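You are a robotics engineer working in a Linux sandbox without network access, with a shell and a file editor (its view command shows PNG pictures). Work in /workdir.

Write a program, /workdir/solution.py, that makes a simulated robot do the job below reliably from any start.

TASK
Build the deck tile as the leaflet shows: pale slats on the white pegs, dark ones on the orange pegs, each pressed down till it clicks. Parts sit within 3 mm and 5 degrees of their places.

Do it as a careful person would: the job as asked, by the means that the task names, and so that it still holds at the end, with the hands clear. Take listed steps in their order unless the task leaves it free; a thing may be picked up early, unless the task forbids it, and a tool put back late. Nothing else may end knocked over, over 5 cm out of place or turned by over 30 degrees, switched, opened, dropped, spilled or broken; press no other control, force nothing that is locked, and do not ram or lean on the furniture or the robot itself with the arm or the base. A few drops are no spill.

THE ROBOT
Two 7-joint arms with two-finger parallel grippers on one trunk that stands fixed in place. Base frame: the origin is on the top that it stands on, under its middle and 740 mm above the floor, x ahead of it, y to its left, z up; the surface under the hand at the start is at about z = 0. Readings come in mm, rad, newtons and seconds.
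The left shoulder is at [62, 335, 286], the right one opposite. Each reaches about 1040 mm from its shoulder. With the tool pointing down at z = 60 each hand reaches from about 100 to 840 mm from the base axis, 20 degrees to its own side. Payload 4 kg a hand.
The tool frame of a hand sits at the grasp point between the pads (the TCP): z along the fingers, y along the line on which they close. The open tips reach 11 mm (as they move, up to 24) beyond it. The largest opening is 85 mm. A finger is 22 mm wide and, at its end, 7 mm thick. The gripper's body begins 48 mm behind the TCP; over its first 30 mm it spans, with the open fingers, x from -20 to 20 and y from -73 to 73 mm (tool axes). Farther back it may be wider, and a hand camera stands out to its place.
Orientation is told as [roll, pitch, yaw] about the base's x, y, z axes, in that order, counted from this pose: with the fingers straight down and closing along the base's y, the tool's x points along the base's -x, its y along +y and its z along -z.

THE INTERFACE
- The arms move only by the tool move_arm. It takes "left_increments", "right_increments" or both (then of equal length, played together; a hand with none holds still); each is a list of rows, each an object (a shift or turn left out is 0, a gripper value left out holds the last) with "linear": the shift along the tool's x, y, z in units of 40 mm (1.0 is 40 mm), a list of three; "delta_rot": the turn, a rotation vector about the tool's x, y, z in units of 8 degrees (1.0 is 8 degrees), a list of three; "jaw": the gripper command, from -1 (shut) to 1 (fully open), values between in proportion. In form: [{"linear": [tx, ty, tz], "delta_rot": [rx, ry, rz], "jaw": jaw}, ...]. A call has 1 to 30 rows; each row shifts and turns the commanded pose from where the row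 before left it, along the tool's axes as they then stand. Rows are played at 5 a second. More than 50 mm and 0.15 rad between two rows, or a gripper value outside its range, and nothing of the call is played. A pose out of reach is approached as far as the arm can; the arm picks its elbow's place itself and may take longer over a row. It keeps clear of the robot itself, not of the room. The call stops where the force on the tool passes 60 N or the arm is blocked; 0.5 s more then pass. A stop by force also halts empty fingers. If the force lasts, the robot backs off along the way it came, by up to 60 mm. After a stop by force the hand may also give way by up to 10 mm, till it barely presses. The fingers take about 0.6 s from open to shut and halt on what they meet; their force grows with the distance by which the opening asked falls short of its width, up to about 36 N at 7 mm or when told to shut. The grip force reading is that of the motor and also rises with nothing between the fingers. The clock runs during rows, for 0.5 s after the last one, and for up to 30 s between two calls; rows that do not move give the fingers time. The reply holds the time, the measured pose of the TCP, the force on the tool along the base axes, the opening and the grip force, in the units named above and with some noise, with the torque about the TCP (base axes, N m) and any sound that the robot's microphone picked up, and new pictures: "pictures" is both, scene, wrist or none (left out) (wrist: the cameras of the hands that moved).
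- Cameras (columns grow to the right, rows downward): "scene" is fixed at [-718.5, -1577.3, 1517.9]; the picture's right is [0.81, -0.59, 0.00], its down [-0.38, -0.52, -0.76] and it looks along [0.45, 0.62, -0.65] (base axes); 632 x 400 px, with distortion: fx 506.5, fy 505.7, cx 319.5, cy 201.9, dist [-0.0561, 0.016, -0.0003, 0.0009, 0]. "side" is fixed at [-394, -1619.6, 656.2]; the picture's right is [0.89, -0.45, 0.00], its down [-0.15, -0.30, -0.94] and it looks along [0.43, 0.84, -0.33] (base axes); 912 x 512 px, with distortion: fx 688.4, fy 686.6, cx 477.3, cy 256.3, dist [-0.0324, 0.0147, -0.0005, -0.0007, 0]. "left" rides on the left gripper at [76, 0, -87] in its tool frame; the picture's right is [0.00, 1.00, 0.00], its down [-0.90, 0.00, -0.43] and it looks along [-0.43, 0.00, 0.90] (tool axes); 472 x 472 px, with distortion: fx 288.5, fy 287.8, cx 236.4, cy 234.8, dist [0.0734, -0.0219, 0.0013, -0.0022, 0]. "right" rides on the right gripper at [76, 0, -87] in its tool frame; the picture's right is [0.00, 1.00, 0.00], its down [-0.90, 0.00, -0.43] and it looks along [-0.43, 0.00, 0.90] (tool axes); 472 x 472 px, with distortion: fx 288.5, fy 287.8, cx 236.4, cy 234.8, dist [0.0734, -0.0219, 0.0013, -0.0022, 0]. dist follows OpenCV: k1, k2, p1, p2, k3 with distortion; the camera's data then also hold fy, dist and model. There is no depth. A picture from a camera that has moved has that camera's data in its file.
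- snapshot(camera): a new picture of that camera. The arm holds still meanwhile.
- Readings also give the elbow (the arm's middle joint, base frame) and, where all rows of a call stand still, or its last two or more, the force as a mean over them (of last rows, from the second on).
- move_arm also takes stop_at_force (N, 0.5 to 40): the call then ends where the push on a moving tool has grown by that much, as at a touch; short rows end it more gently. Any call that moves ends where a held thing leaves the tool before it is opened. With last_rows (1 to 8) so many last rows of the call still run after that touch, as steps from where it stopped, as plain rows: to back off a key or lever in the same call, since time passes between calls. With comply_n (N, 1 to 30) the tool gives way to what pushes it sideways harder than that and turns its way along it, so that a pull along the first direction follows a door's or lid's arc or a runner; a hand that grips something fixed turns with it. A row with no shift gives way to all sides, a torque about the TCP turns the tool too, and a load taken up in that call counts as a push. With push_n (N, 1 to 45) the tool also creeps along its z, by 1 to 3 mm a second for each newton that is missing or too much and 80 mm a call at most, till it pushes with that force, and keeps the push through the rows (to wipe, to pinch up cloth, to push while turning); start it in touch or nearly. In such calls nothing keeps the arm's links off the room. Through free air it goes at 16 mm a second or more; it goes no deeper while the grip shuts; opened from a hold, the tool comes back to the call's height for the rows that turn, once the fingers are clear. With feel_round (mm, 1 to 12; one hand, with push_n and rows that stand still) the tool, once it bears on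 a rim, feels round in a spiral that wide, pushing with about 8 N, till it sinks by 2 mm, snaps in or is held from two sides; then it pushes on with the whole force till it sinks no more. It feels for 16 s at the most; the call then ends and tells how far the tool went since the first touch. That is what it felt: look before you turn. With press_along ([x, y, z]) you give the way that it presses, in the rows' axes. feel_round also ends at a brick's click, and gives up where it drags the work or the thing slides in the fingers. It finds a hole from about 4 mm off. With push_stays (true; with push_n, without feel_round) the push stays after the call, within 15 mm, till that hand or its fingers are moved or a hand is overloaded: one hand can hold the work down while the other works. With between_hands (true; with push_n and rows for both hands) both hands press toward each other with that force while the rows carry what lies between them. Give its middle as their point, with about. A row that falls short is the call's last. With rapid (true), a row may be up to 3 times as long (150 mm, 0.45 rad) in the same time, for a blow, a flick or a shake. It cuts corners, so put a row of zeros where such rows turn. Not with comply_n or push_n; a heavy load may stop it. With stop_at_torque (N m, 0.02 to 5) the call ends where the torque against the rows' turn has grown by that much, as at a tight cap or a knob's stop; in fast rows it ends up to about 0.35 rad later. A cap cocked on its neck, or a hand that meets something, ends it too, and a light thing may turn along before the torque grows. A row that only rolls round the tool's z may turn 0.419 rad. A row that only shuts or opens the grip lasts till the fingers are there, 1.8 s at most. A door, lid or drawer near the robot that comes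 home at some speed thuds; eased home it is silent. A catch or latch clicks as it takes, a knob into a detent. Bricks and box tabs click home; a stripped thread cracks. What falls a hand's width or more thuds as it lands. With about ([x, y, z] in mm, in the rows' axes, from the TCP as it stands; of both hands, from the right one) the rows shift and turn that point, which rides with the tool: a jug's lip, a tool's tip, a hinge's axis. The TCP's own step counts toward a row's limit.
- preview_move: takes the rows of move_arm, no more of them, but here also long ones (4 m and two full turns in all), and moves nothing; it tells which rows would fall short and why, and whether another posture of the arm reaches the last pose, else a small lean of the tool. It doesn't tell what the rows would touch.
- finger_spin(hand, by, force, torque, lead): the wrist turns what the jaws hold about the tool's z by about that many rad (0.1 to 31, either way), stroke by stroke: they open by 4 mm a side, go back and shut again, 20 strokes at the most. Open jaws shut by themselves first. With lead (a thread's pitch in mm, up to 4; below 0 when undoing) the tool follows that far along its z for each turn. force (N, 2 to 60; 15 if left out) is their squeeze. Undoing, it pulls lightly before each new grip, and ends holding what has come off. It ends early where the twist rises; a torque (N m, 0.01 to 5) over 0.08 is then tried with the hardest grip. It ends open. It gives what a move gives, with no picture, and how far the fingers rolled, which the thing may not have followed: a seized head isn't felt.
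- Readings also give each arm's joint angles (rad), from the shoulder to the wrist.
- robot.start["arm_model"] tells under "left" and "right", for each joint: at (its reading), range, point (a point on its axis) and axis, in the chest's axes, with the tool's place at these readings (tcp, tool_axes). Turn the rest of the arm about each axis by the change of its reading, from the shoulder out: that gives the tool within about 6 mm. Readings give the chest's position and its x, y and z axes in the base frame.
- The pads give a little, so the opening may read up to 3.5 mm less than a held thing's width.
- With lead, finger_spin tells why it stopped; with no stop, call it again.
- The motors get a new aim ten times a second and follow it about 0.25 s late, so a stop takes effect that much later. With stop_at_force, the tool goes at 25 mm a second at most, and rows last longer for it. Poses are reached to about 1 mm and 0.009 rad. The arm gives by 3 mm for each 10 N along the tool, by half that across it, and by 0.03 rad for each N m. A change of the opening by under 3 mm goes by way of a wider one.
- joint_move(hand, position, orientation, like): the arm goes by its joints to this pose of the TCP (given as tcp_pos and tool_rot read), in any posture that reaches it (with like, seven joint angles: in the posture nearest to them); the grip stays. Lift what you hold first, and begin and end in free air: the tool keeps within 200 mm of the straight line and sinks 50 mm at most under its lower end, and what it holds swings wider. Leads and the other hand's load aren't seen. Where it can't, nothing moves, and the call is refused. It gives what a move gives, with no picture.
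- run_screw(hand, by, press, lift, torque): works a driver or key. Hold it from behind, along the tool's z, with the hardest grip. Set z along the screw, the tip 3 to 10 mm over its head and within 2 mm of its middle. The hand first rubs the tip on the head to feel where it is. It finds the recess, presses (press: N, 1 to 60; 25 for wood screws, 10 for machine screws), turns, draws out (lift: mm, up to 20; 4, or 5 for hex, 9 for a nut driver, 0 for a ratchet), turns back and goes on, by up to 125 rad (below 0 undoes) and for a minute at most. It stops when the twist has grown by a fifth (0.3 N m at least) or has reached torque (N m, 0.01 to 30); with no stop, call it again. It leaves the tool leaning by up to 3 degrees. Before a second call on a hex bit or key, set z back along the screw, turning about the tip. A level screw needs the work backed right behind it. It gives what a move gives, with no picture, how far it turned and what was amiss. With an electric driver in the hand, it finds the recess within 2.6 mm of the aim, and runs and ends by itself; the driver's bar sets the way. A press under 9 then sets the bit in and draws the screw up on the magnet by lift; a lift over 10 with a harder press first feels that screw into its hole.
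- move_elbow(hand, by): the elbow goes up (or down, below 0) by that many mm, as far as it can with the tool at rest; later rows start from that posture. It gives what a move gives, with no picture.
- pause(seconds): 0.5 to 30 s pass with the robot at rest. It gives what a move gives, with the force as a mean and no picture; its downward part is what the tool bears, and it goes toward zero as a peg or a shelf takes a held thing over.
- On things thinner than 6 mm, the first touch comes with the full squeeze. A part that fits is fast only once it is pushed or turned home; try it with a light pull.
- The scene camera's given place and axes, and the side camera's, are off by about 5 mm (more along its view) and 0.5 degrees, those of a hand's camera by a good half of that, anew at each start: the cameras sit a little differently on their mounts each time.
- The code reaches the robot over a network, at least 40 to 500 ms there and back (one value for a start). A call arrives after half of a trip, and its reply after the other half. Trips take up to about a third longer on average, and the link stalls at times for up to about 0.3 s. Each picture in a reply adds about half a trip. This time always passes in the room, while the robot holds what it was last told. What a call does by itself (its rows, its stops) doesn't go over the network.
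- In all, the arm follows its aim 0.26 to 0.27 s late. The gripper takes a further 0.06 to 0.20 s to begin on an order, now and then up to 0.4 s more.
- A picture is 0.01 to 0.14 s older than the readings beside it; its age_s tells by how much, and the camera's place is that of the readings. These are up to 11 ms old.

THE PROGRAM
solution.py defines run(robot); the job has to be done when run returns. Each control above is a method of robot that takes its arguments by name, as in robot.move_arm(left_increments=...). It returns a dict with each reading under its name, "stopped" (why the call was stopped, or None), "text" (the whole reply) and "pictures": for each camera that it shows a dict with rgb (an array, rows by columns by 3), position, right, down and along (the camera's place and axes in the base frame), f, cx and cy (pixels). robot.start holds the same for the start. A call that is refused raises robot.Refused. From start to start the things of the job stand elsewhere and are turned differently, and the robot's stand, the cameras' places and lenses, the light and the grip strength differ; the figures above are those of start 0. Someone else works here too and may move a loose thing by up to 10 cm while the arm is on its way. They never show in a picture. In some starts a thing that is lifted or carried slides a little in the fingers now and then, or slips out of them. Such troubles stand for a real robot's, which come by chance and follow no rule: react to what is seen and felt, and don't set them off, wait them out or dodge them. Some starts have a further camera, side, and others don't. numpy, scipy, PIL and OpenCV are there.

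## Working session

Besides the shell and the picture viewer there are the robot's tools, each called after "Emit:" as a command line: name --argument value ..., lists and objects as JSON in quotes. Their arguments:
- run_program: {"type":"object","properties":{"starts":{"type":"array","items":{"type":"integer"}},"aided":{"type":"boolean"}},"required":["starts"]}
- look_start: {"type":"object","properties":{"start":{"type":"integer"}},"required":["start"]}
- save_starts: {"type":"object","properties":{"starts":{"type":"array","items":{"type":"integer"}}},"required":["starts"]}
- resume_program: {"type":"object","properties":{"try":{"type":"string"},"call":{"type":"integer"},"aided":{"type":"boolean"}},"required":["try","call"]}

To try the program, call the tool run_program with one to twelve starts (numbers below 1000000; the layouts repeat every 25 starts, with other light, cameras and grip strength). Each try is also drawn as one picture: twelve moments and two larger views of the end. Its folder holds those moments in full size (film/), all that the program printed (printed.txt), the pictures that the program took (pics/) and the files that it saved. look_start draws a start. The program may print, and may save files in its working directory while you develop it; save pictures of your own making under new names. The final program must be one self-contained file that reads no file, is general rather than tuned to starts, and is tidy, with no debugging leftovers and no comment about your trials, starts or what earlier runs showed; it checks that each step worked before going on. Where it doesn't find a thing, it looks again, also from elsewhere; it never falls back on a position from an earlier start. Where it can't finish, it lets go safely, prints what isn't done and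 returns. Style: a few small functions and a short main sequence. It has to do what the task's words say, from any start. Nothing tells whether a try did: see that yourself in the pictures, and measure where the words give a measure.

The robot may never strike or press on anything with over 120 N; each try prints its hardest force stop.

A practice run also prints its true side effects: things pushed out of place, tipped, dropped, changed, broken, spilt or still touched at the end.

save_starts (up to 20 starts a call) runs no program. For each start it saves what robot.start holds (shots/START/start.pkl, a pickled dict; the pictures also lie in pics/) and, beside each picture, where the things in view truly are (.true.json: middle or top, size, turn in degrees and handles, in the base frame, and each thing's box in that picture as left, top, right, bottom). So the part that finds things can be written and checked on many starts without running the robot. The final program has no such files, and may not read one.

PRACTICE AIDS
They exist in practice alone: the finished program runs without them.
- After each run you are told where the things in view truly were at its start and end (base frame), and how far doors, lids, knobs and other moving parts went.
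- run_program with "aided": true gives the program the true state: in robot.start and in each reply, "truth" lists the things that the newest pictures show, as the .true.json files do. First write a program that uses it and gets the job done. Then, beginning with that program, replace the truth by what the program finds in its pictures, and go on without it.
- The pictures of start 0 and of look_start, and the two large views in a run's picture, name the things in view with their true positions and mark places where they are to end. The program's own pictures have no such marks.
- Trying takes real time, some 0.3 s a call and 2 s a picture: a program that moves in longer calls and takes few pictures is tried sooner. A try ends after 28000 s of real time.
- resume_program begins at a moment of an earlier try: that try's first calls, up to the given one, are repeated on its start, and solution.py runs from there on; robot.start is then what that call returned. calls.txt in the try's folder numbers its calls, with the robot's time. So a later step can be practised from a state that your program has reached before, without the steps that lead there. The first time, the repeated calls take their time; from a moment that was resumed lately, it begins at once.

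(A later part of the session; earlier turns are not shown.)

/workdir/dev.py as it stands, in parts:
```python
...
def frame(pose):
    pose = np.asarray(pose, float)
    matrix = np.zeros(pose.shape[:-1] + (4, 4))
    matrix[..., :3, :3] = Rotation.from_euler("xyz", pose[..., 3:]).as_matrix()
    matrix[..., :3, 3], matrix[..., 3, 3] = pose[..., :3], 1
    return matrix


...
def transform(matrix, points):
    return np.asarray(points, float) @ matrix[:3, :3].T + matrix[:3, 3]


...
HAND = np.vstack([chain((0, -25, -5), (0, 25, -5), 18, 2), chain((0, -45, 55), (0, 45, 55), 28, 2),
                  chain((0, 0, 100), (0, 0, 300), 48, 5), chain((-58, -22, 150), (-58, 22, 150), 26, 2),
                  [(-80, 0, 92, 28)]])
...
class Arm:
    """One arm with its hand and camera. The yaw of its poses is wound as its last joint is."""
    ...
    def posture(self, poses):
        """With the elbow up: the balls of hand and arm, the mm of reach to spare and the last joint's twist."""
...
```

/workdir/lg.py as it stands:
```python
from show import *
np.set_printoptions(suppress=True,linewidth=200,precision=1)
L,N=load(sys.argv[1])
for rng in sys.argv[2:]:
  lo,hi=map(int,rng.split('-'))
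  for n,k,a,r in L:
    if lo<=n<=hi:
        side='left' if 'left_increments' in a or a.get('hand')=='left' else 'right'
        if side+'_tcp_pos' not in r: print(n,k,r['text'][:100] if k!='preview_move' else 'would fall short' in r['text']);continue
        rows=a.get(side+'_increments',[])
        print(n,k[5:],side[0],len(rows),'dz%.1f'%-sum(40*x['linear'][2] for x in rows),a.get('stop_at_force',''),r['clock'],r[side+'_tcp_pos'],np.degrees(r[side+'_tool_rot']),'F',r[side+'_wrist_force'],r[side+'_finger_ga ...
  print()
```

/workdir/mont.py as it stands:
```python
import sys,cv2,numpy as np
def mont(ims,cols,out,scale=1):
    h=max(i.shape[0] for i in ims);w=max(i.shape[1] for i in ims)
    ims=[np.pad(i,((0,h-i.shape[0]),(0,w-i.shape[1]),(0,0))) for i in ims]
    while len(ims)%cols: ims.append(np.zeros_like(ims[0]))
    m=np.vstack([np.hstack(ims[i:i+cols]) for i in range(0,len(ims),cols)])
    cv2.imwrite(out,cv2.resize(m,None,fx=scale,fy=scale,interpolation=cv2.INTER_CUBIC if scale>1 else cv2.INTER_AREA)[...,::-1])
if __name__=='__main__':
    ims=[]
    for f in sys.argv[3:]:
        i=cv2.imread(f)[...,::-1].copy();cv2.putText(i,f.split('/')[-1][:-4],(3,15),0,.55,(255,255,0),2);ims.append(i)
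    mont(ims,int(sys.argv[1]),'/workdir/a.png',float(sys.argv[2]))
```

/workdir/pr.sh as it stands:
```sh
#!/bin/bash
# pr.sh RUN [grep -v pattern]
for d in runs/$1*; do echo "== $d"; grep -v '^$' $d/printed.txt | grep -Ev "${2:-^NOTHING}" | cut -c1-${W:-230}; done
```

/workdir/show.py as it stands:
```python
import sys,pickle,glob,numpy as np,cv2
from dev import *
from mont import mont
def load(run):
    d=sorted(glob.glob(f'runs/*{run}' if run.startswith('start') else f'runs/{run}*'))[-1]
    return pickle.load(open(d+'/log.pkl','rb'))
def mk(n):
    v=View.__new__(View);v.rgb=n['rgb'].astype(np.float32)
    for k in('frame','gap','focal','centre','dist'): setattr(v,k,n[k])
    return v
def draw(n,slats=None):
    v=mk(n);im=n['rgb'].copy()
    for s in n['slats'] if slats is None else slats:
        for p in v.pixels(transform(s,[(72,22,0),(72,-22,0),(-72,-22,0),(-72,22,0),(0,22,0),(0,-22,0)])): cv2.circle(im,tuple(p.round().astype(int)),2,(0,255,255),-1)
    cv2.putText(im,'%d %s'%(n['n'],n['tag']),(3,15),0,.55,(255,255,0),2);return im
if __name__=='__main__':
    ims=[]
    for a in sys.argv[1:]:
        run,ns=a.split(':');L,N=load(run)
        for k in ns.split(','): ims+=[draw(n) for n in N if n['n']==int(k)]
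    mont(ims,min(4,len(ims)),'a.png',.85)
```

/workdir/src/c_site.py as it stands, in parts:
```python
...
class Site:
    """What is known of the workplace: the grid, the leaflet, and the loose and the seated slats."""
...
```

```bash
cd /workdir; ./pr.sh 009 'notice|in hand|adjust|at grip|laid|pressed 0 -?0\.[0-2]0 True|seat \(|elbow'; ./pr.sh 009_start16 | tail -70 | head -50
```

```text
== runs/009_start11
#150 271s slide left [131.6 452.8 16.3|-0.0 -0.0 31.7] [133.2 455.5 42.5|0.0 -31.5 239.7] [313.2 455.5 42.5|0.0 -31.5 239.7] 
Done: all 12 slats are clicked home.
cpu 20
== runs/009_start16
#176 326s STOPPED stopped in row 7 (right hand): the held thing left the tool; the commanded pose is now the measured one 
#176 326s SETBACK the right arm did not get through: stopped in row 7 (right hand): the held thing left the tool; the commanded pose is now the measured one [374.3 -260.8 80.3|-0.1 -0.3 179.8] 0.00 None 
Slat 8: the right arm did not get through: stopped in row 7 (right hand): the held thing left the tool; the commanded pose is now the measured one.
#184 341s SETBACK the fingers did not get hold of the slat [377.4 -260.8 48.8|-0.1 0.6 179.6] 0.00 snap 
#185 342s STOPPED stopped in row 3 (right hand): the held thing left the tool; the commanded pose is now the measured one 
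Slat 8: the right arm did not get through: stopped in row 3 (right hand): the held thing left the tool; the commanded pose is now the measured one.
#205 378s pressed 0 16.00 False 
#209 384s pressed -40 15.90 False 
#213 390s pressed 40 15.90 False 
#217 398s pressed 0 15.90 False 
#218 399s SETBACK the slat did not click home [375.7 -261.5 70.4|0.1 0.1 179.9] 0.00 None 
Slat 8: the slat did not click home.
#237 429s pressed 0 15.90 False 
#241 435s pressed -40 15.90 False 
#245 442s pressed 40 15.80 False 
#249 449s pressed 0 16.10 False 
#250 450s SETBACK the slat did not click home [375.4 -261.2 70.3|0.1 -0.3 179.9] 0.00 None 
Slat 8: the slat did not click home.
#269 481s pressed 0 15.80 False 
#273 487s pressed -40 15.80 False 
#277 494s pressed 40 15.90 False 
#281 501s pressed 0 15.80 False 
#282 502s SETBACK the slat did not click home [375.4 -260.4 70.6|0.1 0.0 179.7] 0.00 None 
Slat 8: the slat did not click home.
#301 533s pressed 0 15.90 False 
#305 539s pressed -40 15.80 False 
#309 546s pressed 40 15.90 False 
#313 553s pressed 0 16.10 False 
#314 554s SETBACK the slat did not click home [378.1 -266.2 70.3|1.1 0.2 179.7] 0.00 None 
Slat 8: the slat did not click home.
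#321 568s SETBACK the slat is not between the fingers [367.4 -267.4 72.7|-2.2 17.6 179.6] 59.80 None 
Slat 8: the slat is not between the fingers.
#326 580s SETBACK the slat is no longer where it was [366.3 -269.4 143.5|2.5 -22.6 -0.9] 59.90 None 
Slat 8: the slat is no longer where it was.
#332 598s SETBACK the slat is not between the fingers [383.8 -264.8 73.3|-1.6 13.4 -0.3] 60.10 None 
Slat 8: the slat is not between the fingers.
Not done: slat 8 could not be fitted; 5 of the 12 slats are not fitted.
cpu 39
== runs/009_start3
#112 204s slide right [138.3 194.2 16.2|-0.0 0.0 57.7] [138.3 194.2 40.2|0.0 0.0 261.5] [171.9 68.6 40.2|0.0 0.0 261.5] 
#161 304s SETBACK the slat is not between the fingers [474.5 145.7 31.3|-0.2 0.0 165.5] 60.60 None 
Slat 6: the slat is not between the fingers.
#288 510s slide right [241.4 -417.4 16.0|0.0 -0.2 1.5] [238.4 -415.9 42.2|0.0 -17.2 154.2] [328.4 -415.9 42.2|0.0 -17.2 154.2] 
Done: all 12 slats are clicked home.
cpu 18
== runs/009_start8
#35 80s STOPPED stopped in row 12 (left hand): the held thing left the tool; the commanded pose is now the measured one 
#35 80s SETBACK the left arm did not get through: stopped in row 12 (left hand): the held thing left the tool; the commanded pose is now the measured one [371.4 128.9 79.9|0.2 0.0 156.2] 0.10 None 
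Slat 1: the left arm did not get through: stopped in row 12 (left hand): the held thing left the tool; the commanded pose is now the measured one.
#143 260s STOPPED stopped in row 4 (left hand): the arm was blocked; the commanded pose is now the measured one 
Trying another viewpoint: the left arm did not get through: stopped in row 4 (left hand): the arm was blocked; the commanded pose is now the measured one.
#145 261s STOPPED stopped in row 3 (left hand): the arm was blocked; the commanded pose is now the measured one 
Trying another viewpoint: the left arm did not get through: stopped in row 3 (left hand): the arm was blocked; the commanded pose is now the measured one.
#147 263s STOPPED stopped in row 3 (left hand): the arm was blocked (upper arm on something outside); the commanded pose is now the measured one 
Trying another viewpoint: the left arm did not get through: stopped in row 3 (left hand): the arm was blocked (upper arm on something outside); the commanded pose is now the measured one.
#217 383s STOPPED stopped in row 3 (left hand): the held thing left the tool; the commanded pose is now the measured one 
#217 383s SETBACK the left arm did not get through: stopped in row 3 (left hand): the held thing left the tool; the commanded pose is now the measured one [734.7 128.5 79.3|-0.6 -0.1 267.1] 0.00 None 
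Slat 9: the left arm did not get through: stopped in row 3 (left hand): the held thing left the tool; the commanded pose is now the measured one.
#244 427s slide right [863.0 -158.6 16.4|-0.0 -0.0 27.7] [859.9 -159.2 42.6|0.0 31.5 192.1] [734.3 -192.9 42.6|0.0 31.5 192.1] 
#278 483s slide left [858.4 248.4 15.7|-0.0 0.0 93.6] [855.2 248.7 42.0|0.0 31.5 174.2] [742.6 183.7 42.0|0.0 31.5 174.2] 
Searching: no camera gets a view of [972.  22.].
Slat 12: no camera gets a view of [980.  25.].
Searching: no camera gets a view of [973.  21.].
Slat 12: no loose slat can be gripped or slid within reach.
Searching: no camera gets a view of [973.  22.].
Slat 12: no camera gets a view of [980.  25.].
Searching: no camera gets a view of [972.  22.].
Slat 12: no loose slat can be gripped or slid within reach.
Searching: no camera gets a view of [973.  22.].
Slat 12: no camera gets a view of [980.  25.].
Searching: no camera gets a view of [973.  21.].
Slat 12: no loose slat can be gripped or slid within reach.
Searching: no camera gets a view of [973.  22.].
Slat 12: no camera gets a view of [980.  25.].
Searching: no camera gets a view of [972.  22.].
#337 587s SETBACK the slat is no longer where it was [588.8 75.2 120.4|-0.3 5.5 180.5] 60.00 None 
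Slat 12: the slat is no longer where it was.
Searching: no camera gets a view of [972.  22.].
Slat 12: no camera gets a view of [980.  25.].
Searching: no camera gets a view of [973.  22.].
Slat 12: no loose slat can be gripped or slid within reach.
Not done: slat 12 could not be fitted; 1 of the 12 slats are not fitted.
cpu 50
#183 339s at grip right [376.0 -260.1 43.4|-0.6 0.3 179.6] [0.6 0.8 -16.6|-0.4 -0.2 179.9] 0.20  TRUE [376.0, -261.0, 18.0] -90.0 0
#184 341s SETBACK the fingers did not get hold of the slat [377.4 -260.8 48.8|-0.1 0.6 179.6] 0.00 snap 
#185 342s STOPPED stopped in row 3 (right hand): the held thing left the tool; the commanded pose is now the measured one 
Slat 8: the right arm did not get through: stopped in row 3 (right hand): the held thing left the tool; the commanded pose is now the measured one.
#188 346s notice [-195.  230.] ((d -0.20 [191.8 -336.4 15.7|-0.0 -0.9 3.7])) 
#192 357s notice [-195.  230.] ((d -0.20 [193.1 -336.3 16.5|0.0 -0.5 3.7])) 
#194 361s at grip left [190.5 -337.4 32.2|0.3 0.1 183.4] [-2.0 -0.7 -16.2|0.3 -0.2 -179.8] 0.12  TRUE [193.0, -336.0, 8.0] 94.0 0
#198 366s in hand [-2.2 0.1 -16.8|0.2 0.1 179.8] 0.15 at [375.2 -261.9 63.0|0.1 0.2 -0.5]  TRUE [375.0, -262.0, 55.0] 90.0 0
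#199 369s in hand [-2.2 0.1 -16.5|0.2 -0.4 179.8] 0.13 at [375.4 -261.7 41.1|0.1 -0.4 -0.5]  TRUE [376.0, -262.0, 33.0] 90.0 0
#200 371s laid [373.4 -261.7 57.5|0.3 -0.1 180.1] slat [375.5 -261.9 41.0|-0.1 -0.3 -0.1] seat [375.5 -260.8 25.0|0.0 0.0 -0.1] False 
#205 378s pressed 0 16.00 False 
#209 384s pressed -40 15.90 False 
#213 390s pressed 40 15.90 False 
#217 398s pressed 0 15.90 False 
#218 399s SETBACK the slat did not click home [375.7 -261.5 70.4|0.1 0.1 179.9] 0.00 None 
#221 402s notice [-195.  230.] ((d 0.20 [375.7 -263.8 45.4|1.9 -3.6 0.0]) (d 0.30 [375.6 -263.8 45.9|1.7 -4.3 -0.1])) 
Slat 8: the slat did not click home.
#223 407s notice [-195.  230.] ((d 0.20 [376.5 -263.6 43.2|0.4 -2.1 -0.1]) (d 0.20 [376.5 -263.6 43.3|0.1 -2.2 -0.1])) 
#225 411s at grip left [376.3 -263.6 58.2|-0.3 2.1 180.1] [0.4 0.2 -16.3|-0.2 1.1 179.8] 0.40  TRUE [377.0, -264.0, 33.0] 90.0 0
#230 417s in hand [-0.3 0.2 -17.3|-0.2 2.1 179.9] 0.21 at [376.2 -261.5 63.1|-0.2 2.0 -0.3]  TRUE [376.0, -261.0, 55.0] 90.0 2
#231 420s in hand [0.1 0.1 -17.1|-0.2 1.5 179.8] 0.46 at [374.7 -261.4 41.2|-0.1 -0.4 -0.4]  TRUE [375.0, -261.0, 33.0] 90.0 0
#232 421s laid [374.1 -261.2 58.3|-0.1 1.7 179.9] slat [374.5 -261.3 41.2|-0.1 -0.2 -0.3] seat [375.5 -260.8 25.0|0.0 0.0 -0.1] False 
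#237 429s pressed 0 15.90 False 
#241 435s pressed -40 15.90 False 
#245 442s pressed 40 15.80 False 
#249 449s pressed 0 16.10 False 
#250 450s SETBACK the slat did not click home [375.4 -261.2 70.3|0.1 -0.3 179.9] 0.00 None 
#253 453s notice [-195.  230.] ((d 0.20 [374.8 -261.2 40.9|-3.2 -1.3 -0.1]) (p 0.20 [425.3 -72.0 35.1|1.7 -0.5 89.8]) (d 0.20 [374.5 -261.4 42.2|-2.8 -2.9 -0.2])) 
Slat 8: the slat did not click home.
#255 459s notice [-195.  230.] ((d 0.20 [375.7 -261.5 42.4|0.1 -0.8 -0.2]) (d 0.20 [375.7 -261.5 42.5|0.2 -0.8 -0.2])) 
#257 463s at grip left [375.5 -261.6 57.6|-0.0 0.8 179.6] [1.3 0.2 -16.1|0.1 0.1 -179.9] 0.18  TRUE [375.0, -262.0, 33.0] 90.0 0
#262 469s in hand [0.6 0.2 -16.8|-0.2 0.8 -179.8] 0.22 at [376.6 -261.1 62.4|-0.0 0.7 -0.2]  TRUE [376.0, -261.0, 55.0] 90.0 1
#263 471s in hand [0.3 0.1 -16.3|-0.2 0.2 -179.9] 0.20 at [375.8 -261.1 41.5|-0.2 -0.3 -0.3]  TRUE [375.0, -261.0, 33.0] 90.0 0
#264 473s laid [376.1 -260.7 57.8|-0.0 0.5 179.7] slat [376.0 -260.8 41.5|-0.2 -0.3 -0.3] seat [375.5 -260.8 25.0|0.0 0.0 -0.1] False 
#269 481s pressed 0 15.80 False 
#273 487s pressed -40 15.80 False 
#277 494s pressed 40 15.90 False 
#281 501s pressed 0 15.80 False 
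#282 502s SETBACK the slat did not click home [375.4 -260.4 70.6|0.1 0.0 179.7] 0.00 None 
#285 505s notice [-195.  230.] ((d 0.20 [375.7 -261.8 43.8|-2.7 -2.5 -0.2]) (d 0.20 [375.5 -262.5 45.3|1.5 -4.0 -0.3])) 
Slat 8: the slat did not click home.
#287 510s notice [-195.  230.] ((d 0.10 [375.9 -262.3 42.5|0.3 -1.5 -0.3]) (d 0.10 [375.9 -262.3 42.8|0.4 -1.7 -0.3])) 
#289 515s at grip left [374.9 -262.4 57.8|-0.5 1.8 179.7] [-0.7 0.1 -15.9|-0.2 0.8 180.0] 0.28  TRUE [376.0, -262.0, 33.0] 90.0 0
#294 521s in hand [-1.5 0.2 -16.7|-0.7 1.9 -179.9] 0.31 at [375.5 -260.6 62.5|-0.5 1.6 -0.3]  TRUE [375.0, -260.0, 54.0] 90.0 2
#295 523s in hand [-1.1 0.1 -16.6|-0.5 1.5 -179.9] 0.24 at [375.1 -261.2 41.2|0.1 -0.3 -0.2]  TRUE [375.0, -261.0, 33.0] 90.0 0
#296 525s laid [373.5 -261.3 57.7|-0.4 1.6 179.8] slat [375.0 -261.2 41.2|-0.1 -0.1 -0.1] seat [375.5 -260.8 25.0|0.0 0.0 -0.1] False 
#301 533s pressed 0 15.90 False 
#305 539s pressed -40 15.80 False 
#309 546s pressed 40 15.90 False 
#313 553s pressed 0 16.10 False 
```

```bash
cd /workdir && python3 lg.py 009_start8 30-46 136-152 214-226; python3 lg.py 009_start16 171-188; python3 - <<'EOF'
from show import *
L,N=load('009_start8')
for n,k,a,r in L:
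    if 126<=n<=152 and 'left_elbow' in r: print(n,k,r['left_elbow'],r['left_joint angles'])
print(L[142][3]['text'][:1500])
print([n['n'] for n in N])
EOF
python3 show.py 009_start8:38,40,42,220,222 009_start16:179,181,183
```

```text
30 arm l 4 dz-50.5  72.1 [248.9, 147.1, 45.0] [ 0.1 -0.3 83.3] F [0.1, -0.4, 0.0] 60.4 0.0  
31 arm l 6 dz-14.0 5 74.0 [249.4, 146.7, 31.8] [ 0.1 -0.2 83.3] F [0.8, 0.7, 0.0] 60.4 0.0  
32 arm l 3 dz0.0  75.9 [249.5, 146.6, 31.8] [ 0.  -0.2 83.3] F [-0.4, 0.8, -0.3] 44.1 23.4  
33 arm l 3 dz48.3  77.2 [249.9, 145.2, 79.6] [ 0.  -0.2 83.3] F [0.1, -0.1, -0.6] 44.1 24.0  
34 preview_move False
35 arm l 15 dz0.1  80.2 [371.4, 128.9, 79.9] [  0.2   0.  156.2] F [-0.7, -0.1, 0.4] 0.1 18.3  stopped in row 12 (left hand): the held thing left the tool;
36 arm l 1 dz10.1  81.2 [371.3, 129.4, 89.8] [  0.2   0.  156.1] F [-0.1, -0.2, -1.0] 0.1 18.2  
37 preview_move False
38 arm l 7 dz165.7  83.6 [344.7, 141.3, 254.8] [  0.3  -0.3 156.1] F [0.2, 0.3, -0.5] 84.9 0.1  
39 preview_move False
40 arm l 9 dz-141.7  87.6 [308.6, 144.0, 112.0] [ -2.2   7.5 110. ] F [-0.1, -0.3, -0.1] 60.0 0.0  
41 arm l 4 dz-56.9  89.6 [304.3, 142.7, 54.6] [ -7.1   4.3 109. ] F [-0.8, -1.3, -0.4] 60.0 0.0  
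42 arm l 6 dz-13.8 5 91.5 [304.2, 141.3, 40.1] [ -7.5   4.1 109. ] F [0.1, 0.3, -0.3] 60.0 0.0  
43 arm l 3 dz0.0  93.2 [304.2, 141.2, 40.3] [ -7.6   4.2 109. ] F [-0.4, -1.0, 0.9] 44.1 23.5  
44 arm l 4 dz11.9 10 94.7 [304.1, 141.4, 51.4] [ -7.6   4.2 109. ] F [0.6, 0.2, -0.1] 44.1 24.0  
45 arm l 2 dz29.7  95.7 [303.8, 142.3, 81.8] [ -7.6   4.1 108.9] F [-0.1, -0.6, -1.1] 44.1 23.6  
46 preview_move False

136 arm r 1 dz9.0  250.1 [561.5, -75.1, 80.8] [   0.     0.  -179.9] F [-0.3, 0.5, -0.3] 0.0 19.9  
137 preview_move False
138 arm r 5 dz65.9  251.9 [515.9, -76.4, 146.5] [  -0.1    0.1 -179.9] F [0.4, 0.3, 0.1] 84.6 0.1  
139 snapshot taken
140 preview_move False
141 arm r 17 dz303.8  258.2 [233.0, -600.0, 448.1] [ -0.3   0.  122.6] F [0.5, -0.2, -0.3] 84.6 0.0  
142 preview_move False
143 arm l 12 dz-144.8  259.8 [327.5, 255.8, 410.7] [ -0.5  -0.2 180. ] F [-0.2, 0.5, 0.9] 85.0 0.1  stopped in row 4 (left hand): the arm was blocked; the comma
144 preview_move False
145 arm l 10 dz-105.4  261.1 [314.8, 237.6, 399.9] [  -0.9   -0.5 -176.5] F [4.7, 5.5, 2.4] 85.0 0.2  stopped in row 3 (left hand): the arm was blocked; the comma
146 preview_move False
147 arm l 10 dz-94.5  262.7 [289.7, 206.1, 381.1] [ -1.4  -1.  171.6] F [0.6, -0.4, 0.0] 85.0 0.0  stopped in row 3 (left hand): the arm was blocked (upper arm
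148 preview_move False
149 arm l 5 dz67.1  264.8 [380.3, 331.4, 448.8] [  -0.1   -0.9 -179.6] F [0.1, 0.4, -0.3] 85.0 0.0  
150 preview_move False
151 arm r 20 dz-144.8  269.8 [174.3, 67.6, 304.2] [ -0.5   0.1 120.1] F [-0.5, 0.0, -0.5] 84.6 0.1  
152 preview_move False

214 arm l 4 dz-43.7  376.9 [734.9, 127.1, 44.6] [ -0.8  -0.1 -92.9] F [0.9, -0.1, -0.6] 60.5 0.2  
215 arm l 6 dz-14.0 5 378.8 [734.7, 127.5, 31.4] [ -0.7   0.  -92.9] F [-0.8, -0.9, 0.3] 60.5 0.0  
216 arm l 3 dz0.0  380.7 [734.8, 127.5, 31.6] [ -0.7  -0.1 -92.9] F [-0.8, -0.4, 0.2] 44.2 23.5  
217 arm l 3 dz48.5  382.8 [734.7, 128.5, 79.3] [ -0.6  -0.1 -92.9] F [-0.6, -0.3, -0.1] 0.0 17.4  stopped in row 3 (left hand): the held thing left the tool; 
218 arm l 1 dz10.7  383.7 [735.2, 128.2, 90.5] [ -0.6  -0.1 -92.9] F [0.0, -0.1, -0.8] 0.0 17.6  
219 elbow l 0 dz0.0  385.6 [735.6, 128.2, 90.5] [ -0.6  -0.1 -92.9] F [-0.2, 0.7, -0.1] 0.0 17.9  
220 preview_move False
221 arm l 8 dz167.0  388.0 [717.2, 166.6, 254.7] [ -0.3 -17.2 -62.8] F [0.3, 0.1, 0.5] 85.1 0.1  
222 preview_move False
223 arm l 8 dz-164.3  392.1 [733.4, 120.7, 94.0] [ -0.3   0.9 -87.4] F [-0.8, -0.2, 0.0] 60.7 0.0  
224 arm l 4 dz-49.4  393.8 [733.0, 122.5, 44.7] [ -0.2   0.1 -87.4] F [0.4, 0.1, 1.2] 60.7 0.0  
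225 arm l 6 dz-14.0 5 395.7 [733.2, 123.0, 30.9] [ -0.2   0.2 -87.4] F [0.8, 1.0, -0.5] 60.7 0.1  
226 arm l 3 dz0.0  397.6 [733.6, 123.6, 31.7] [ -0.4  -0.2 -87.8] F [0.0, 1.5, 3.3] 43.8 23.9  

171 arm r 4 dz-50.1  318.6 [381.2, -453.6, 45.5] [  0.   -0.1 171.9] F [-0.5, -0.1, 0.1] 60.4 0.1  
172 arm r 6 dz-14.0 5 320.6 [380.8, -452.4, 31.6] [  0.    0.  171.9] F [-0.4, 0.3, 0.1] 60.4 0.0  
173 arm r 3 dz0.0  322.5 [380.9, -452.5, 31.8] [  0.    0.  171.9] F [-0.5, -0.2, 0.1] 44.1 23.7  
174 arm r 3 dz48.3  323.9 [381.8, -453.1, 80.6] [  0.    0.  171.9] F [0.7, 0.1, -0.2] 44.1 23.9  
175 preview_move False
176 arm r 7 dz-0.0  326.4 [374.3, -260.8, 80.3] [ -0.1  -0.3 179.8] F [0.7, -1.0, 0.1] 0.0 17.7  stopped in row 7 (right hand): the held thing left the tool;
177 arm r 1 dz9.7  327.5 [374.1, -261.1, 90.0] [ -0.1  -0.3 179.8] F [-1.0, 0.2, -0.2] 0.0 17.2  
178 preview_move False
179 arm r 7 dz165.7  329.9 [345.0, -262.2, 256.3] [ -0.1  -0.2 179.8] F [-0.3, 0.0, 0.8] 85.1 0.2  
180 preview_move False
181 arm r 6 dz-145.7  334.5 [375.1, -261.5, 109.8] [ -0.8   2.6 179.7] F [-0.2, 0.6, -0.6] 60.4 0.1  
182 arm r 4 dz-53.1  336.7 [375.0, -261.3, 56.9] [ -0.4   0.2 179.7] F [-0.2, 0.1, -0.7] 60.4 0.0  
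183 arm r 6 dz-14.0 5 338.7 [376.0, -260.1, 43.4] [ -0.6   0.3 179.6] F [1.0, 0.2, 3.1] 61.1 0.8  
184 arm r 3 dz0.0  341.0 [377.4, -260.8, 48.8] [ -0.1   0.6 179.6] F [-0.5, -2.6, 14.8] 0.0 14.0 snap 
185 arm r 3 dz41.2  342.2 [375.5, -260.5, 59.9] [ -0.2   0.6 179.6] F [0.0, -0.2, 0.1] 0.0 19.2  stopped in row 3 (right hand): the held thing left the tool;
186 arm r 2 dz20.1  343.5 [375.4, -260.2, 80.1] [ -0.2   0.6 179.6] F [0.2, -0.3, 0.0] 0.0 19.6  
187 preview_move False
188 arm r 7 dz187.9  345.9 [345.3, -257.9, 267.7] [  0.   -0.1 179.7] F [-0.5, 0.3, -0.9] 85.1 0.0  

127 move_arm [72.6, 326.7, 706.5] [0.972, 0.014, 1.005, 1.396, -0.012, 1.74, 0.03]
128 move_arm [72.6, 326.7, 706.5] [0.972, 0.014, 1.005, 1.396, -0.01, 1.74, 0.03]
129 move_arm [72.6, 326.7, 706.5] [0.972, 0.014, 1.005, 1.396, -0.012, 1.74, 0.03]
130 move_arm [72.6, 326.7, 706.5] [0.972, 0.014, 1.005, 1.396, -0.01, 1.74, 0.03]
131 move_arm [72.6, 326.7, 706.5] [0.972, 0.014, 1.005, 1.396, -0.012, 1.74, 0.03]
132 move_arm [72.6, 326.7, 706.5] [0.972, 0.014, 1.005, 1.396, -0.012, 1.74, 0.03]
133 move_arm [72.6, 326.7, 706.5] [0.972, 0.014, 1.005, 1.396, -0.01, 1.74, 0.03]
134 move_arm [72.6, 326.7, 706.5] [0.972, 0.014, 1.005, 1.396, -0.012, 1.74, 0.03]
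135 move_arm [72.6, 326.7, 706.5] [0.972, 0.014, 1.005, 1.396, -0.012, 1.74, 0.03]
136 move_arm [72.6, 326.7, 706.5] [0.972, 0.014, 1.005, 1.396, -0.012, 1.74, 0.03]
138 move_arm [72.6, 326.7, 706.5] [0.972, 0.014, 1.005, 1.396, -0.01, 1.74, 0.03]
141 move_arm [72.6, 326.7, 706.5] [0.972, 0.012, 1.005, 1.396, -0.01, 1.74, 0.03]
143 move_arm [41.9, 380.3, 702.5] [1.112, -0.14, 0.71, 1.623, 0.098, 1.63, -0.4]
145 move_arm [41.3, 382.6, 708.1] [1.112, -0.141, 0.639, 1.665, 0.093, 1.606, -0.538]
147 move_arm [41.2, 389.5, 702.1] [1.168, -0.15, 0.552, 1.738, 0.091, 1.557, -0.476]
149 move_arm [76.2, 321.5, 706.8] [0.894, 0.021, 0.939, 1.393, -0.014, 1.752, 0.035]
151 move_arm [74.0, 324.4, 704.1] [0.895, 0.019, 0.937, 1.395, -0.012, 1.751, 0.033]
clock: 259.8
left_tcp_pos: [327.5, 255.8, 410.7]
left_tool_rot: [-0.008, -0.003, 3.142]
left_wrist_force: [-0.2, 0.5, 0.9]
left_ft_torque: [0.0, -0.02, 0.03]
left_finger_gap: 85.0
left_grasp_force: 0.1
left_joint angles: [1.112, -0.14, 0.71, 1.623, 0.098, 1.63, -0.4]
left_elbow: [41.9, 380.3, 702.5]
right_tcp_pos: [233.4, -599.6, 447.9]
right_tool_rot: [-0.004, 0.0, 2.141]
right_wrist_force: [0.2, 0.1, 0.5]
right_ft_torque: [0.02, -0.01, -0.03]
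right_finger_gap: 84.6
right_grasp_force: 0.0
right_joint angles: [-0.138, 0.003, 0.888, 1.405, -0.007, 1.733, 0.023]
right_elbow: [65.9, -336.1, 707.2]
left joints allow a turn about the tool's z of: [4.363, -2.618]
the left upper arm leant on something, up to 29 N
chest position: [-0.1, -0.1, 285.9]
chest axes: [[1.0, 0.0, 0.0], [0.0, 1.0, 0.0001], [0.0, -0.0001, 1.0]]
stops so far: 1
stopped in row 4 (left hand): the arm was blocked; the commanded pose is now the measured one
[0, 0, 13, 13, 13, 13, 26, 26, 26, 26, 29, 31, 38, 40, 42, 47, 48, 58, 60, 62, 66, 67, 77, 79, 81, 85, 86, 96, 101, 103, 108, 109, 119, 121, 123, 127, 128, 138, 151, 153, 155, 159, 160, 170, 172, 174, 179, 180, 190, 192, 194, 198, 199, 209, 213, 215, 221, 223, 225, 229, 230, 240, 244, 252, 254, 256, 260, 261, 271, 276, 278, 286, 288, 290, 294, 295, 305, 308, 311, 313, 316, 319, 321, 324, 327, 329, 332, 335, 337, 339, 342, 345, 347]
```

View /workdir/runs/009_start8/film.png

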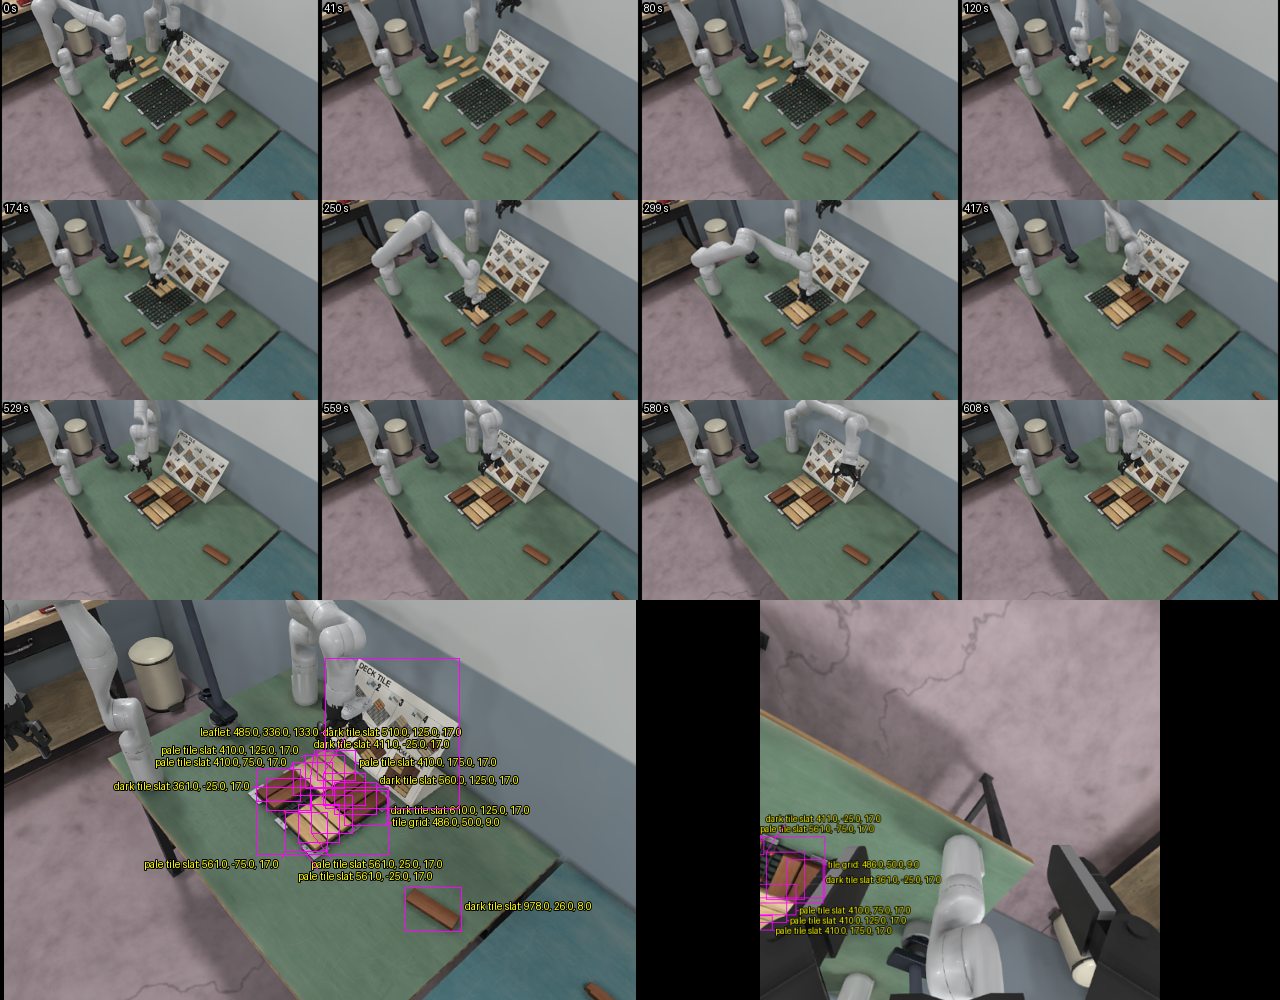

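View /workdir/a.png

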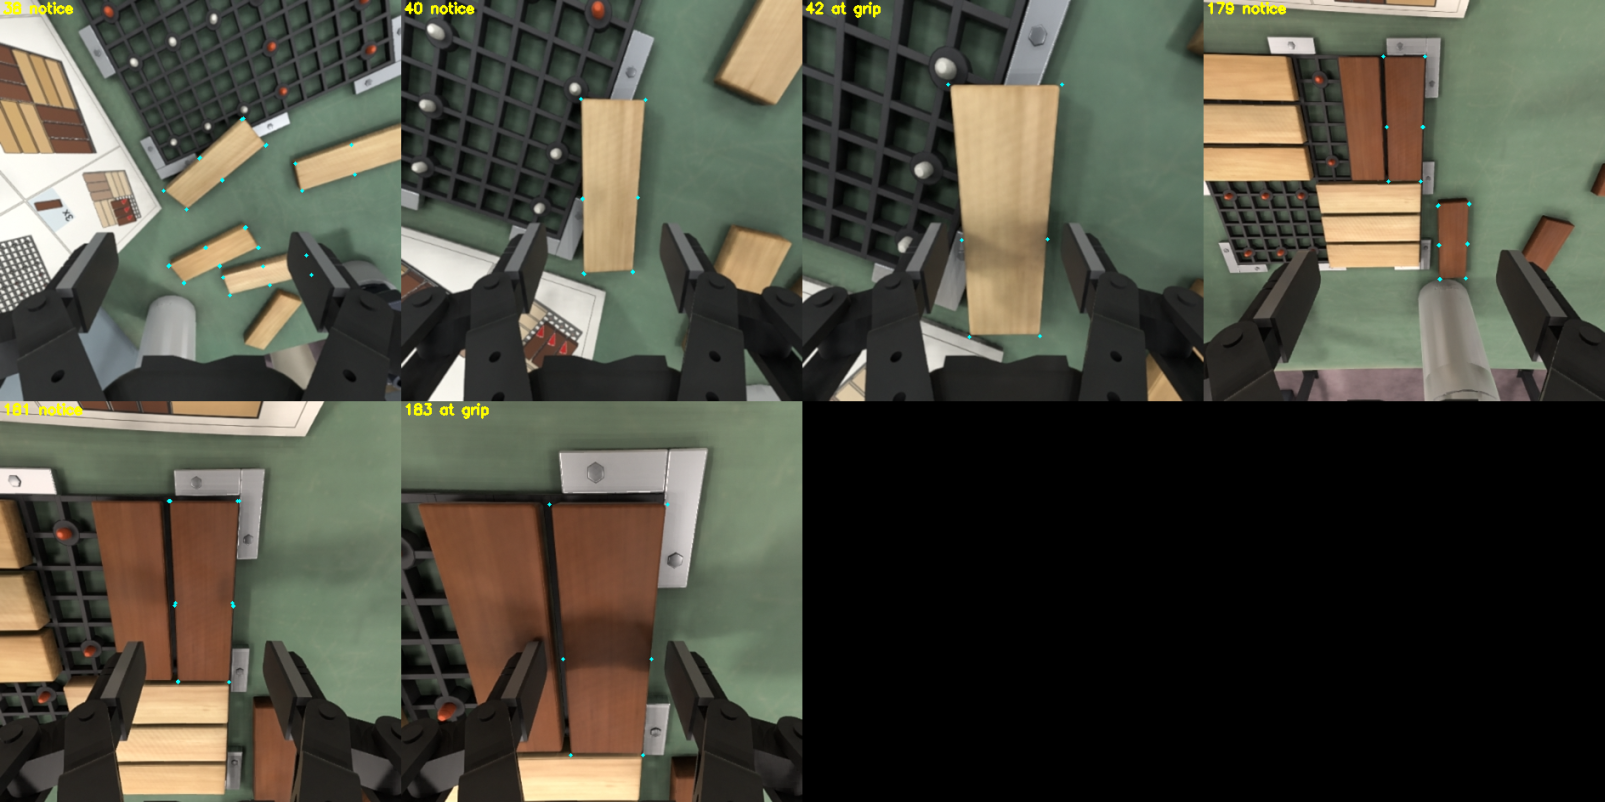

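```bash
cd /workdir && cat > t8.py <<'EOF'
from show import *
np.set_printoptions(suppress=True,linewidth=200,precision=1)
class R: pass
r0=R();r0.start=pickle.load(open('shots/8/start.pkl','rb'))
arm=Arm(r0,'left',Site())
L,N=load(sys.argv[1])
for n,k,a,r in L:
    if ('left_increments' in a and k=='move_arm' or a.get('hand')=='left'):
        p=np.r_[r['left_tcp_pos'],r['left_tool_rot']]
        e=arm.posture(p[None])[0][0,len(HAND)+5,:3]
        w=transform(frame(p),[0,0,arm.hand])-arm.shoulder;b=np.arctan2(w[1],w[0])
        d=np.array(r['left_elbow'])-e
        rows=len(a.get('left_increments',[]))
        if rows>6 and 'stop_at_force' not in a or k!='move_arm': print(n,k,rows,a.get('by',''),p[:3].round(),'elbow',r['left_elbow'],'lat %.0f sag %.0f'%(d@[-np.sin(b),np.cos(b),0],-d[2]),np.array(r['left_joint angles']), r['text'].split('\n')[-1][:80] if k!='move_arm' else '')
EOF
python3 t8.py 009_start8
```

```text
2 move_arm 23  [379. 331. 451.] elbow [71.7, 336.6, 705.7] lat 7 sag 1 [-0.2  0.  -0.2  1.4  0.   1.7  0. ] 
18 move_arm 11  [396.  43. 258.] elbow [213.3, 276.8, 675.4] lat 59 sag 4 [ 0.4  0.4 -0.5  1.6  0.2  1.2 -1.1] 
20 move_arm 13  [538.  80. 256.] elbow [328.5, 307.0, 609.4] lat 104 sag 26 [ 0.1  0.7 -0.8  1.2  0.5  1.4  0.5] 
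21 move_elbow 0 26.61599703613149 [538.  79. 256.] elbow [292.8, 260.8, 630.7] lat 47 sag 5 [ 0.3  0.6 -0.3  1.2  0.2  1.4  0.7] chest axes: [[1.0, 0.0, 0.0], [0.0, 1.0, 0.0], [0.0, 0.0, 1.0]]
23 move_arm 24  [430.   6. 157.] elbow [201.6, 139.8, 635.9] lat -50 sag 3 [ 1.   0.6  0.4  1.6 -0.2  1.  -2.2] 
25 move_arm 30  [572.  58. 157.] elbow [370.4, 275.4, 564.8] lat 98 sag 25 [ 0.2  0.9 -0.6  1.2  0.5  1.2  1.6] 
27 move_elbow 0 31.975662021329185 [586.  63. 157.] elbow [344.9, 227.4, 579.7] lat 37 sag 3 [ 0.4  0.8 -0.2  1.2  0.2  1.2  2.2] chest axes: [[1.0, 0.0, 0.0], [0.0, 1.0, 0.0], [0.0, 0.0, 1.0]]
29 move_arm 11  [247. 147.  95.] elbow [152.4, 244.1, 688.8] lat 4 sag -1 [ 0.8  0.3  0.   2.4 -0.   0.5  0.9] 
35 move_arm 15  [371. 129.  80.] elbow [205.0, 174.3, 649.7] lat -53 sag 5 [ 0.9  0.5  0.4  2.1 -0.3  0.6  0.2] 
38 move_arm 7  [345. 141. 255.] elbow [100.8, 281.2, 704.2] lat -18 sag -2 [ 1.   0.1  0.5  1.9 -0.1  1.1 -0.1] 
40 move_arm 9  [309. 144. 112.] elbow [144.3, 251.3, 688.8] lat -18 sag 2 [ 0.8  0.3  0.3  2.4 -0.3  0.4  0.9] 
47 move_arm 13  [409. 124.  79.] elbow [200.5, 127.6, 624.7] lat -103 sag 19 [ 1.   0.6  0.7  2.  -0.6  0.7  0. ] 
60 move_arm 14  [240. -36.  96.] elbow [125.6, 129.3, 647.8] lat -30 sag 2 [ 1.3  0.5  0.2  1.9 -0.2  0.7  0.7] 
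66 move_arm 14  [410. 175.  78.] elbow [214.2, 150.8, 636.8] lat -102 sag 13 [ 0.9  0.6  0.7  2.1 -0.6  0.7  0.2] 
79 move_arm 12  [ 300. -204.   97.] elbow [139.5, 21.3, 555.1] lat -53 sag 10 [ 1.3  0.9  0.4  1.3 -0.3  1.1  0.2] 
85 move_arm 10  [410.  76.  80.] elbow [195.1, 109.1, 621.0] lat -99 sag 14 [ 1.   0.7  0.6  1.9 -0.5  0.8 -0.1] 
98 move_arm 10  [382. 329. 450.] elbow [69.9, 325.8, 708.4] lat -4 sag -2 [ 1.   0.   1.   1.4 -0.   1.7  0. ] 
143 move_arm 12  [328. 256. 411.] elbow [41.9, 380.3, 702.5] lat 44 sag 3 [ 1.1 -0.1  0.7  1.6  0.1  1.6 -0.4] 
145 move_arm 10  [315. 238. 400.] elbow [41.3, 382.6, 708.1] lat 43 sag -3 [ 1.1 -0.1  0.6  1.7  0.1  1.6 -0.5] 
147 move_arm 10  [290. 206. 381.] elbow [41.2, 389.5, 702.1] lat 43 sag 2 [ 1.2 -0.1  0.6  1.7  0.1  1.6 -0.5] 
213 move_arm 16  [731. 128.  89.] elbow [422.3, 151.6, 402.9] lat -67 sag 28 [ 0.5  1.3  1.   0.5 -0.9  1.6 -1.6] 
219 move_elbow 0 34.13469884030627 [736. 128.  90.] elbow [430.6, 188.1, 422.7] lat -31 sag 8 [ 0.4  1.2  0.5  0.5 -0.5  1.5 -1.7] stops so far: 3
221 move_arm 8  [717. 167. 255.] elbow [365.2, 239.4, 562.0] lat -50 sag 10 [ 0.3  0.8  0.5  0.8 -0.6  1.4 -2. ] 
223 move_arm 8  [733. 121.  94.] elbow [429.1, 181.2, 424.4] lat -30 sag 6 [ 0.4  1.2  0.5  0.5 -0.5  1.5 -1.8] 
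229 move_arm 8  [509. 125.  80.] elbow [274.5, 146.5, 596.3] lat -79 sag 13 [ 0.7  0.7  0.5  1.7 -0.4  0.9 -1.6] 
242 move_arm 12  [379. 331. 450.] elbow [69.7, 331.8, 702.7] lat 2 sag 4 [ 0.4  0.   0.5  1.4 -0.   1.7  0. ] 
276 move_arm 13  [742. 242. 283.] elbow [336.2, 245.5, 592.9] lat -42 sag 3 [ 0.3  0.8  0.4  0.9 -0.3  1.2  0. ] 
283 move_arm 14  [746. 184.  42.] elbow [376.0, 213.1, 541.3] lat -37 sag 1 [ 0.4  0.9  0.2  1.5 -0.4  0.2  0.2] 
288 move_arm 14  [756. 189.  91.] elbow [451.0, 251.6, 419.1] lat 1 sag 2 [ 0.2  1.2  0.1  0.4 -0.1  1.5  1.3] 
294 move_arm 14  [362. -28.  78.] elbow [214.0, 124.2, 620.4] lat -15 sag -1 [ 0.9  0.7  0.1  1.7 -0.1  0.7  0.8] 
308 move_arm 13  [729. 144. 286.] elbow [371.9, 268.7, 560.5] lat -7 sag 1 [ 0.2  0.9  0.2  0.7 -0.4  1.5  0.9] 
311 move_arm 10  [679.  51. 285.] elbow [288.5, 146.2, 593.4] lat -55 sag 4 [ 0.7  0.8  0.5  0.9 -0.3  1.3 -0.3] 
316 move_arm 12  [731. 144. 287.] elbow [374.2, 264.2, 558.9] lat -11 sag 0 [ 0.2  0.9  0.2  0.6 -0.4  1.5  0.9] 
319 move_arm 10  [678.  51. 284.] elbow [285.1, 143.7, 587.4] lat -58 sag 9 [ 0.7  0.8  0.6  0.9 -0.3  1.3 -0.3] 
324 move_arm 12  [731. 144. 287.] elbow [374.5, 262.2, 558.0] lat -14 sag -0 [ 0.2  0.9  0.2  0.6 -0.4  1.5  0.9] 
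327 move_arm 10  [678.  51. 286.] elbow [287.6, 142.9, 588.6] lat -58 sag 10 [ 0.7  0.8  0.6  0.9 -0.3  1.3 -0.3] 
332 move_arm 12  [729. 143. 283.] elbow [370.4, 259.4, 560.3] lat -16 sag 1 [ 0.2  0.9  0.2  0.7 -0.4  1.5  0.9] 
335 move_arm 10  [678.  51. 287.] elbow [284.4, 143.5, 586.3] lat -60 sag 12 [ 0.7  0.8  0.6  0.9 -0.3  1.3 -0.3] 
337 move_arm 7  [589.  75. 120.] elbow [289.5, 128.3, 577.4] lat -74 sag 12 [ 0.7  0.8  0.5  1.4 -0.4  1.  -0.2] 
342 move_arm 12  [730. 143. 286.] elbow [372.6, 263.4, 559.3] lat -12 sag 1 [ 0.2  0.9  0.2  0.6 -0.4  1.5  0.9] 
345 move_arm 10  [678.  51. 284.] elbow [287.1, 141.5, 588.0] lat -59 sag 10 [ 0.7  0.8  0.6  0.9 -0.3  1.3 -0.3] 
```

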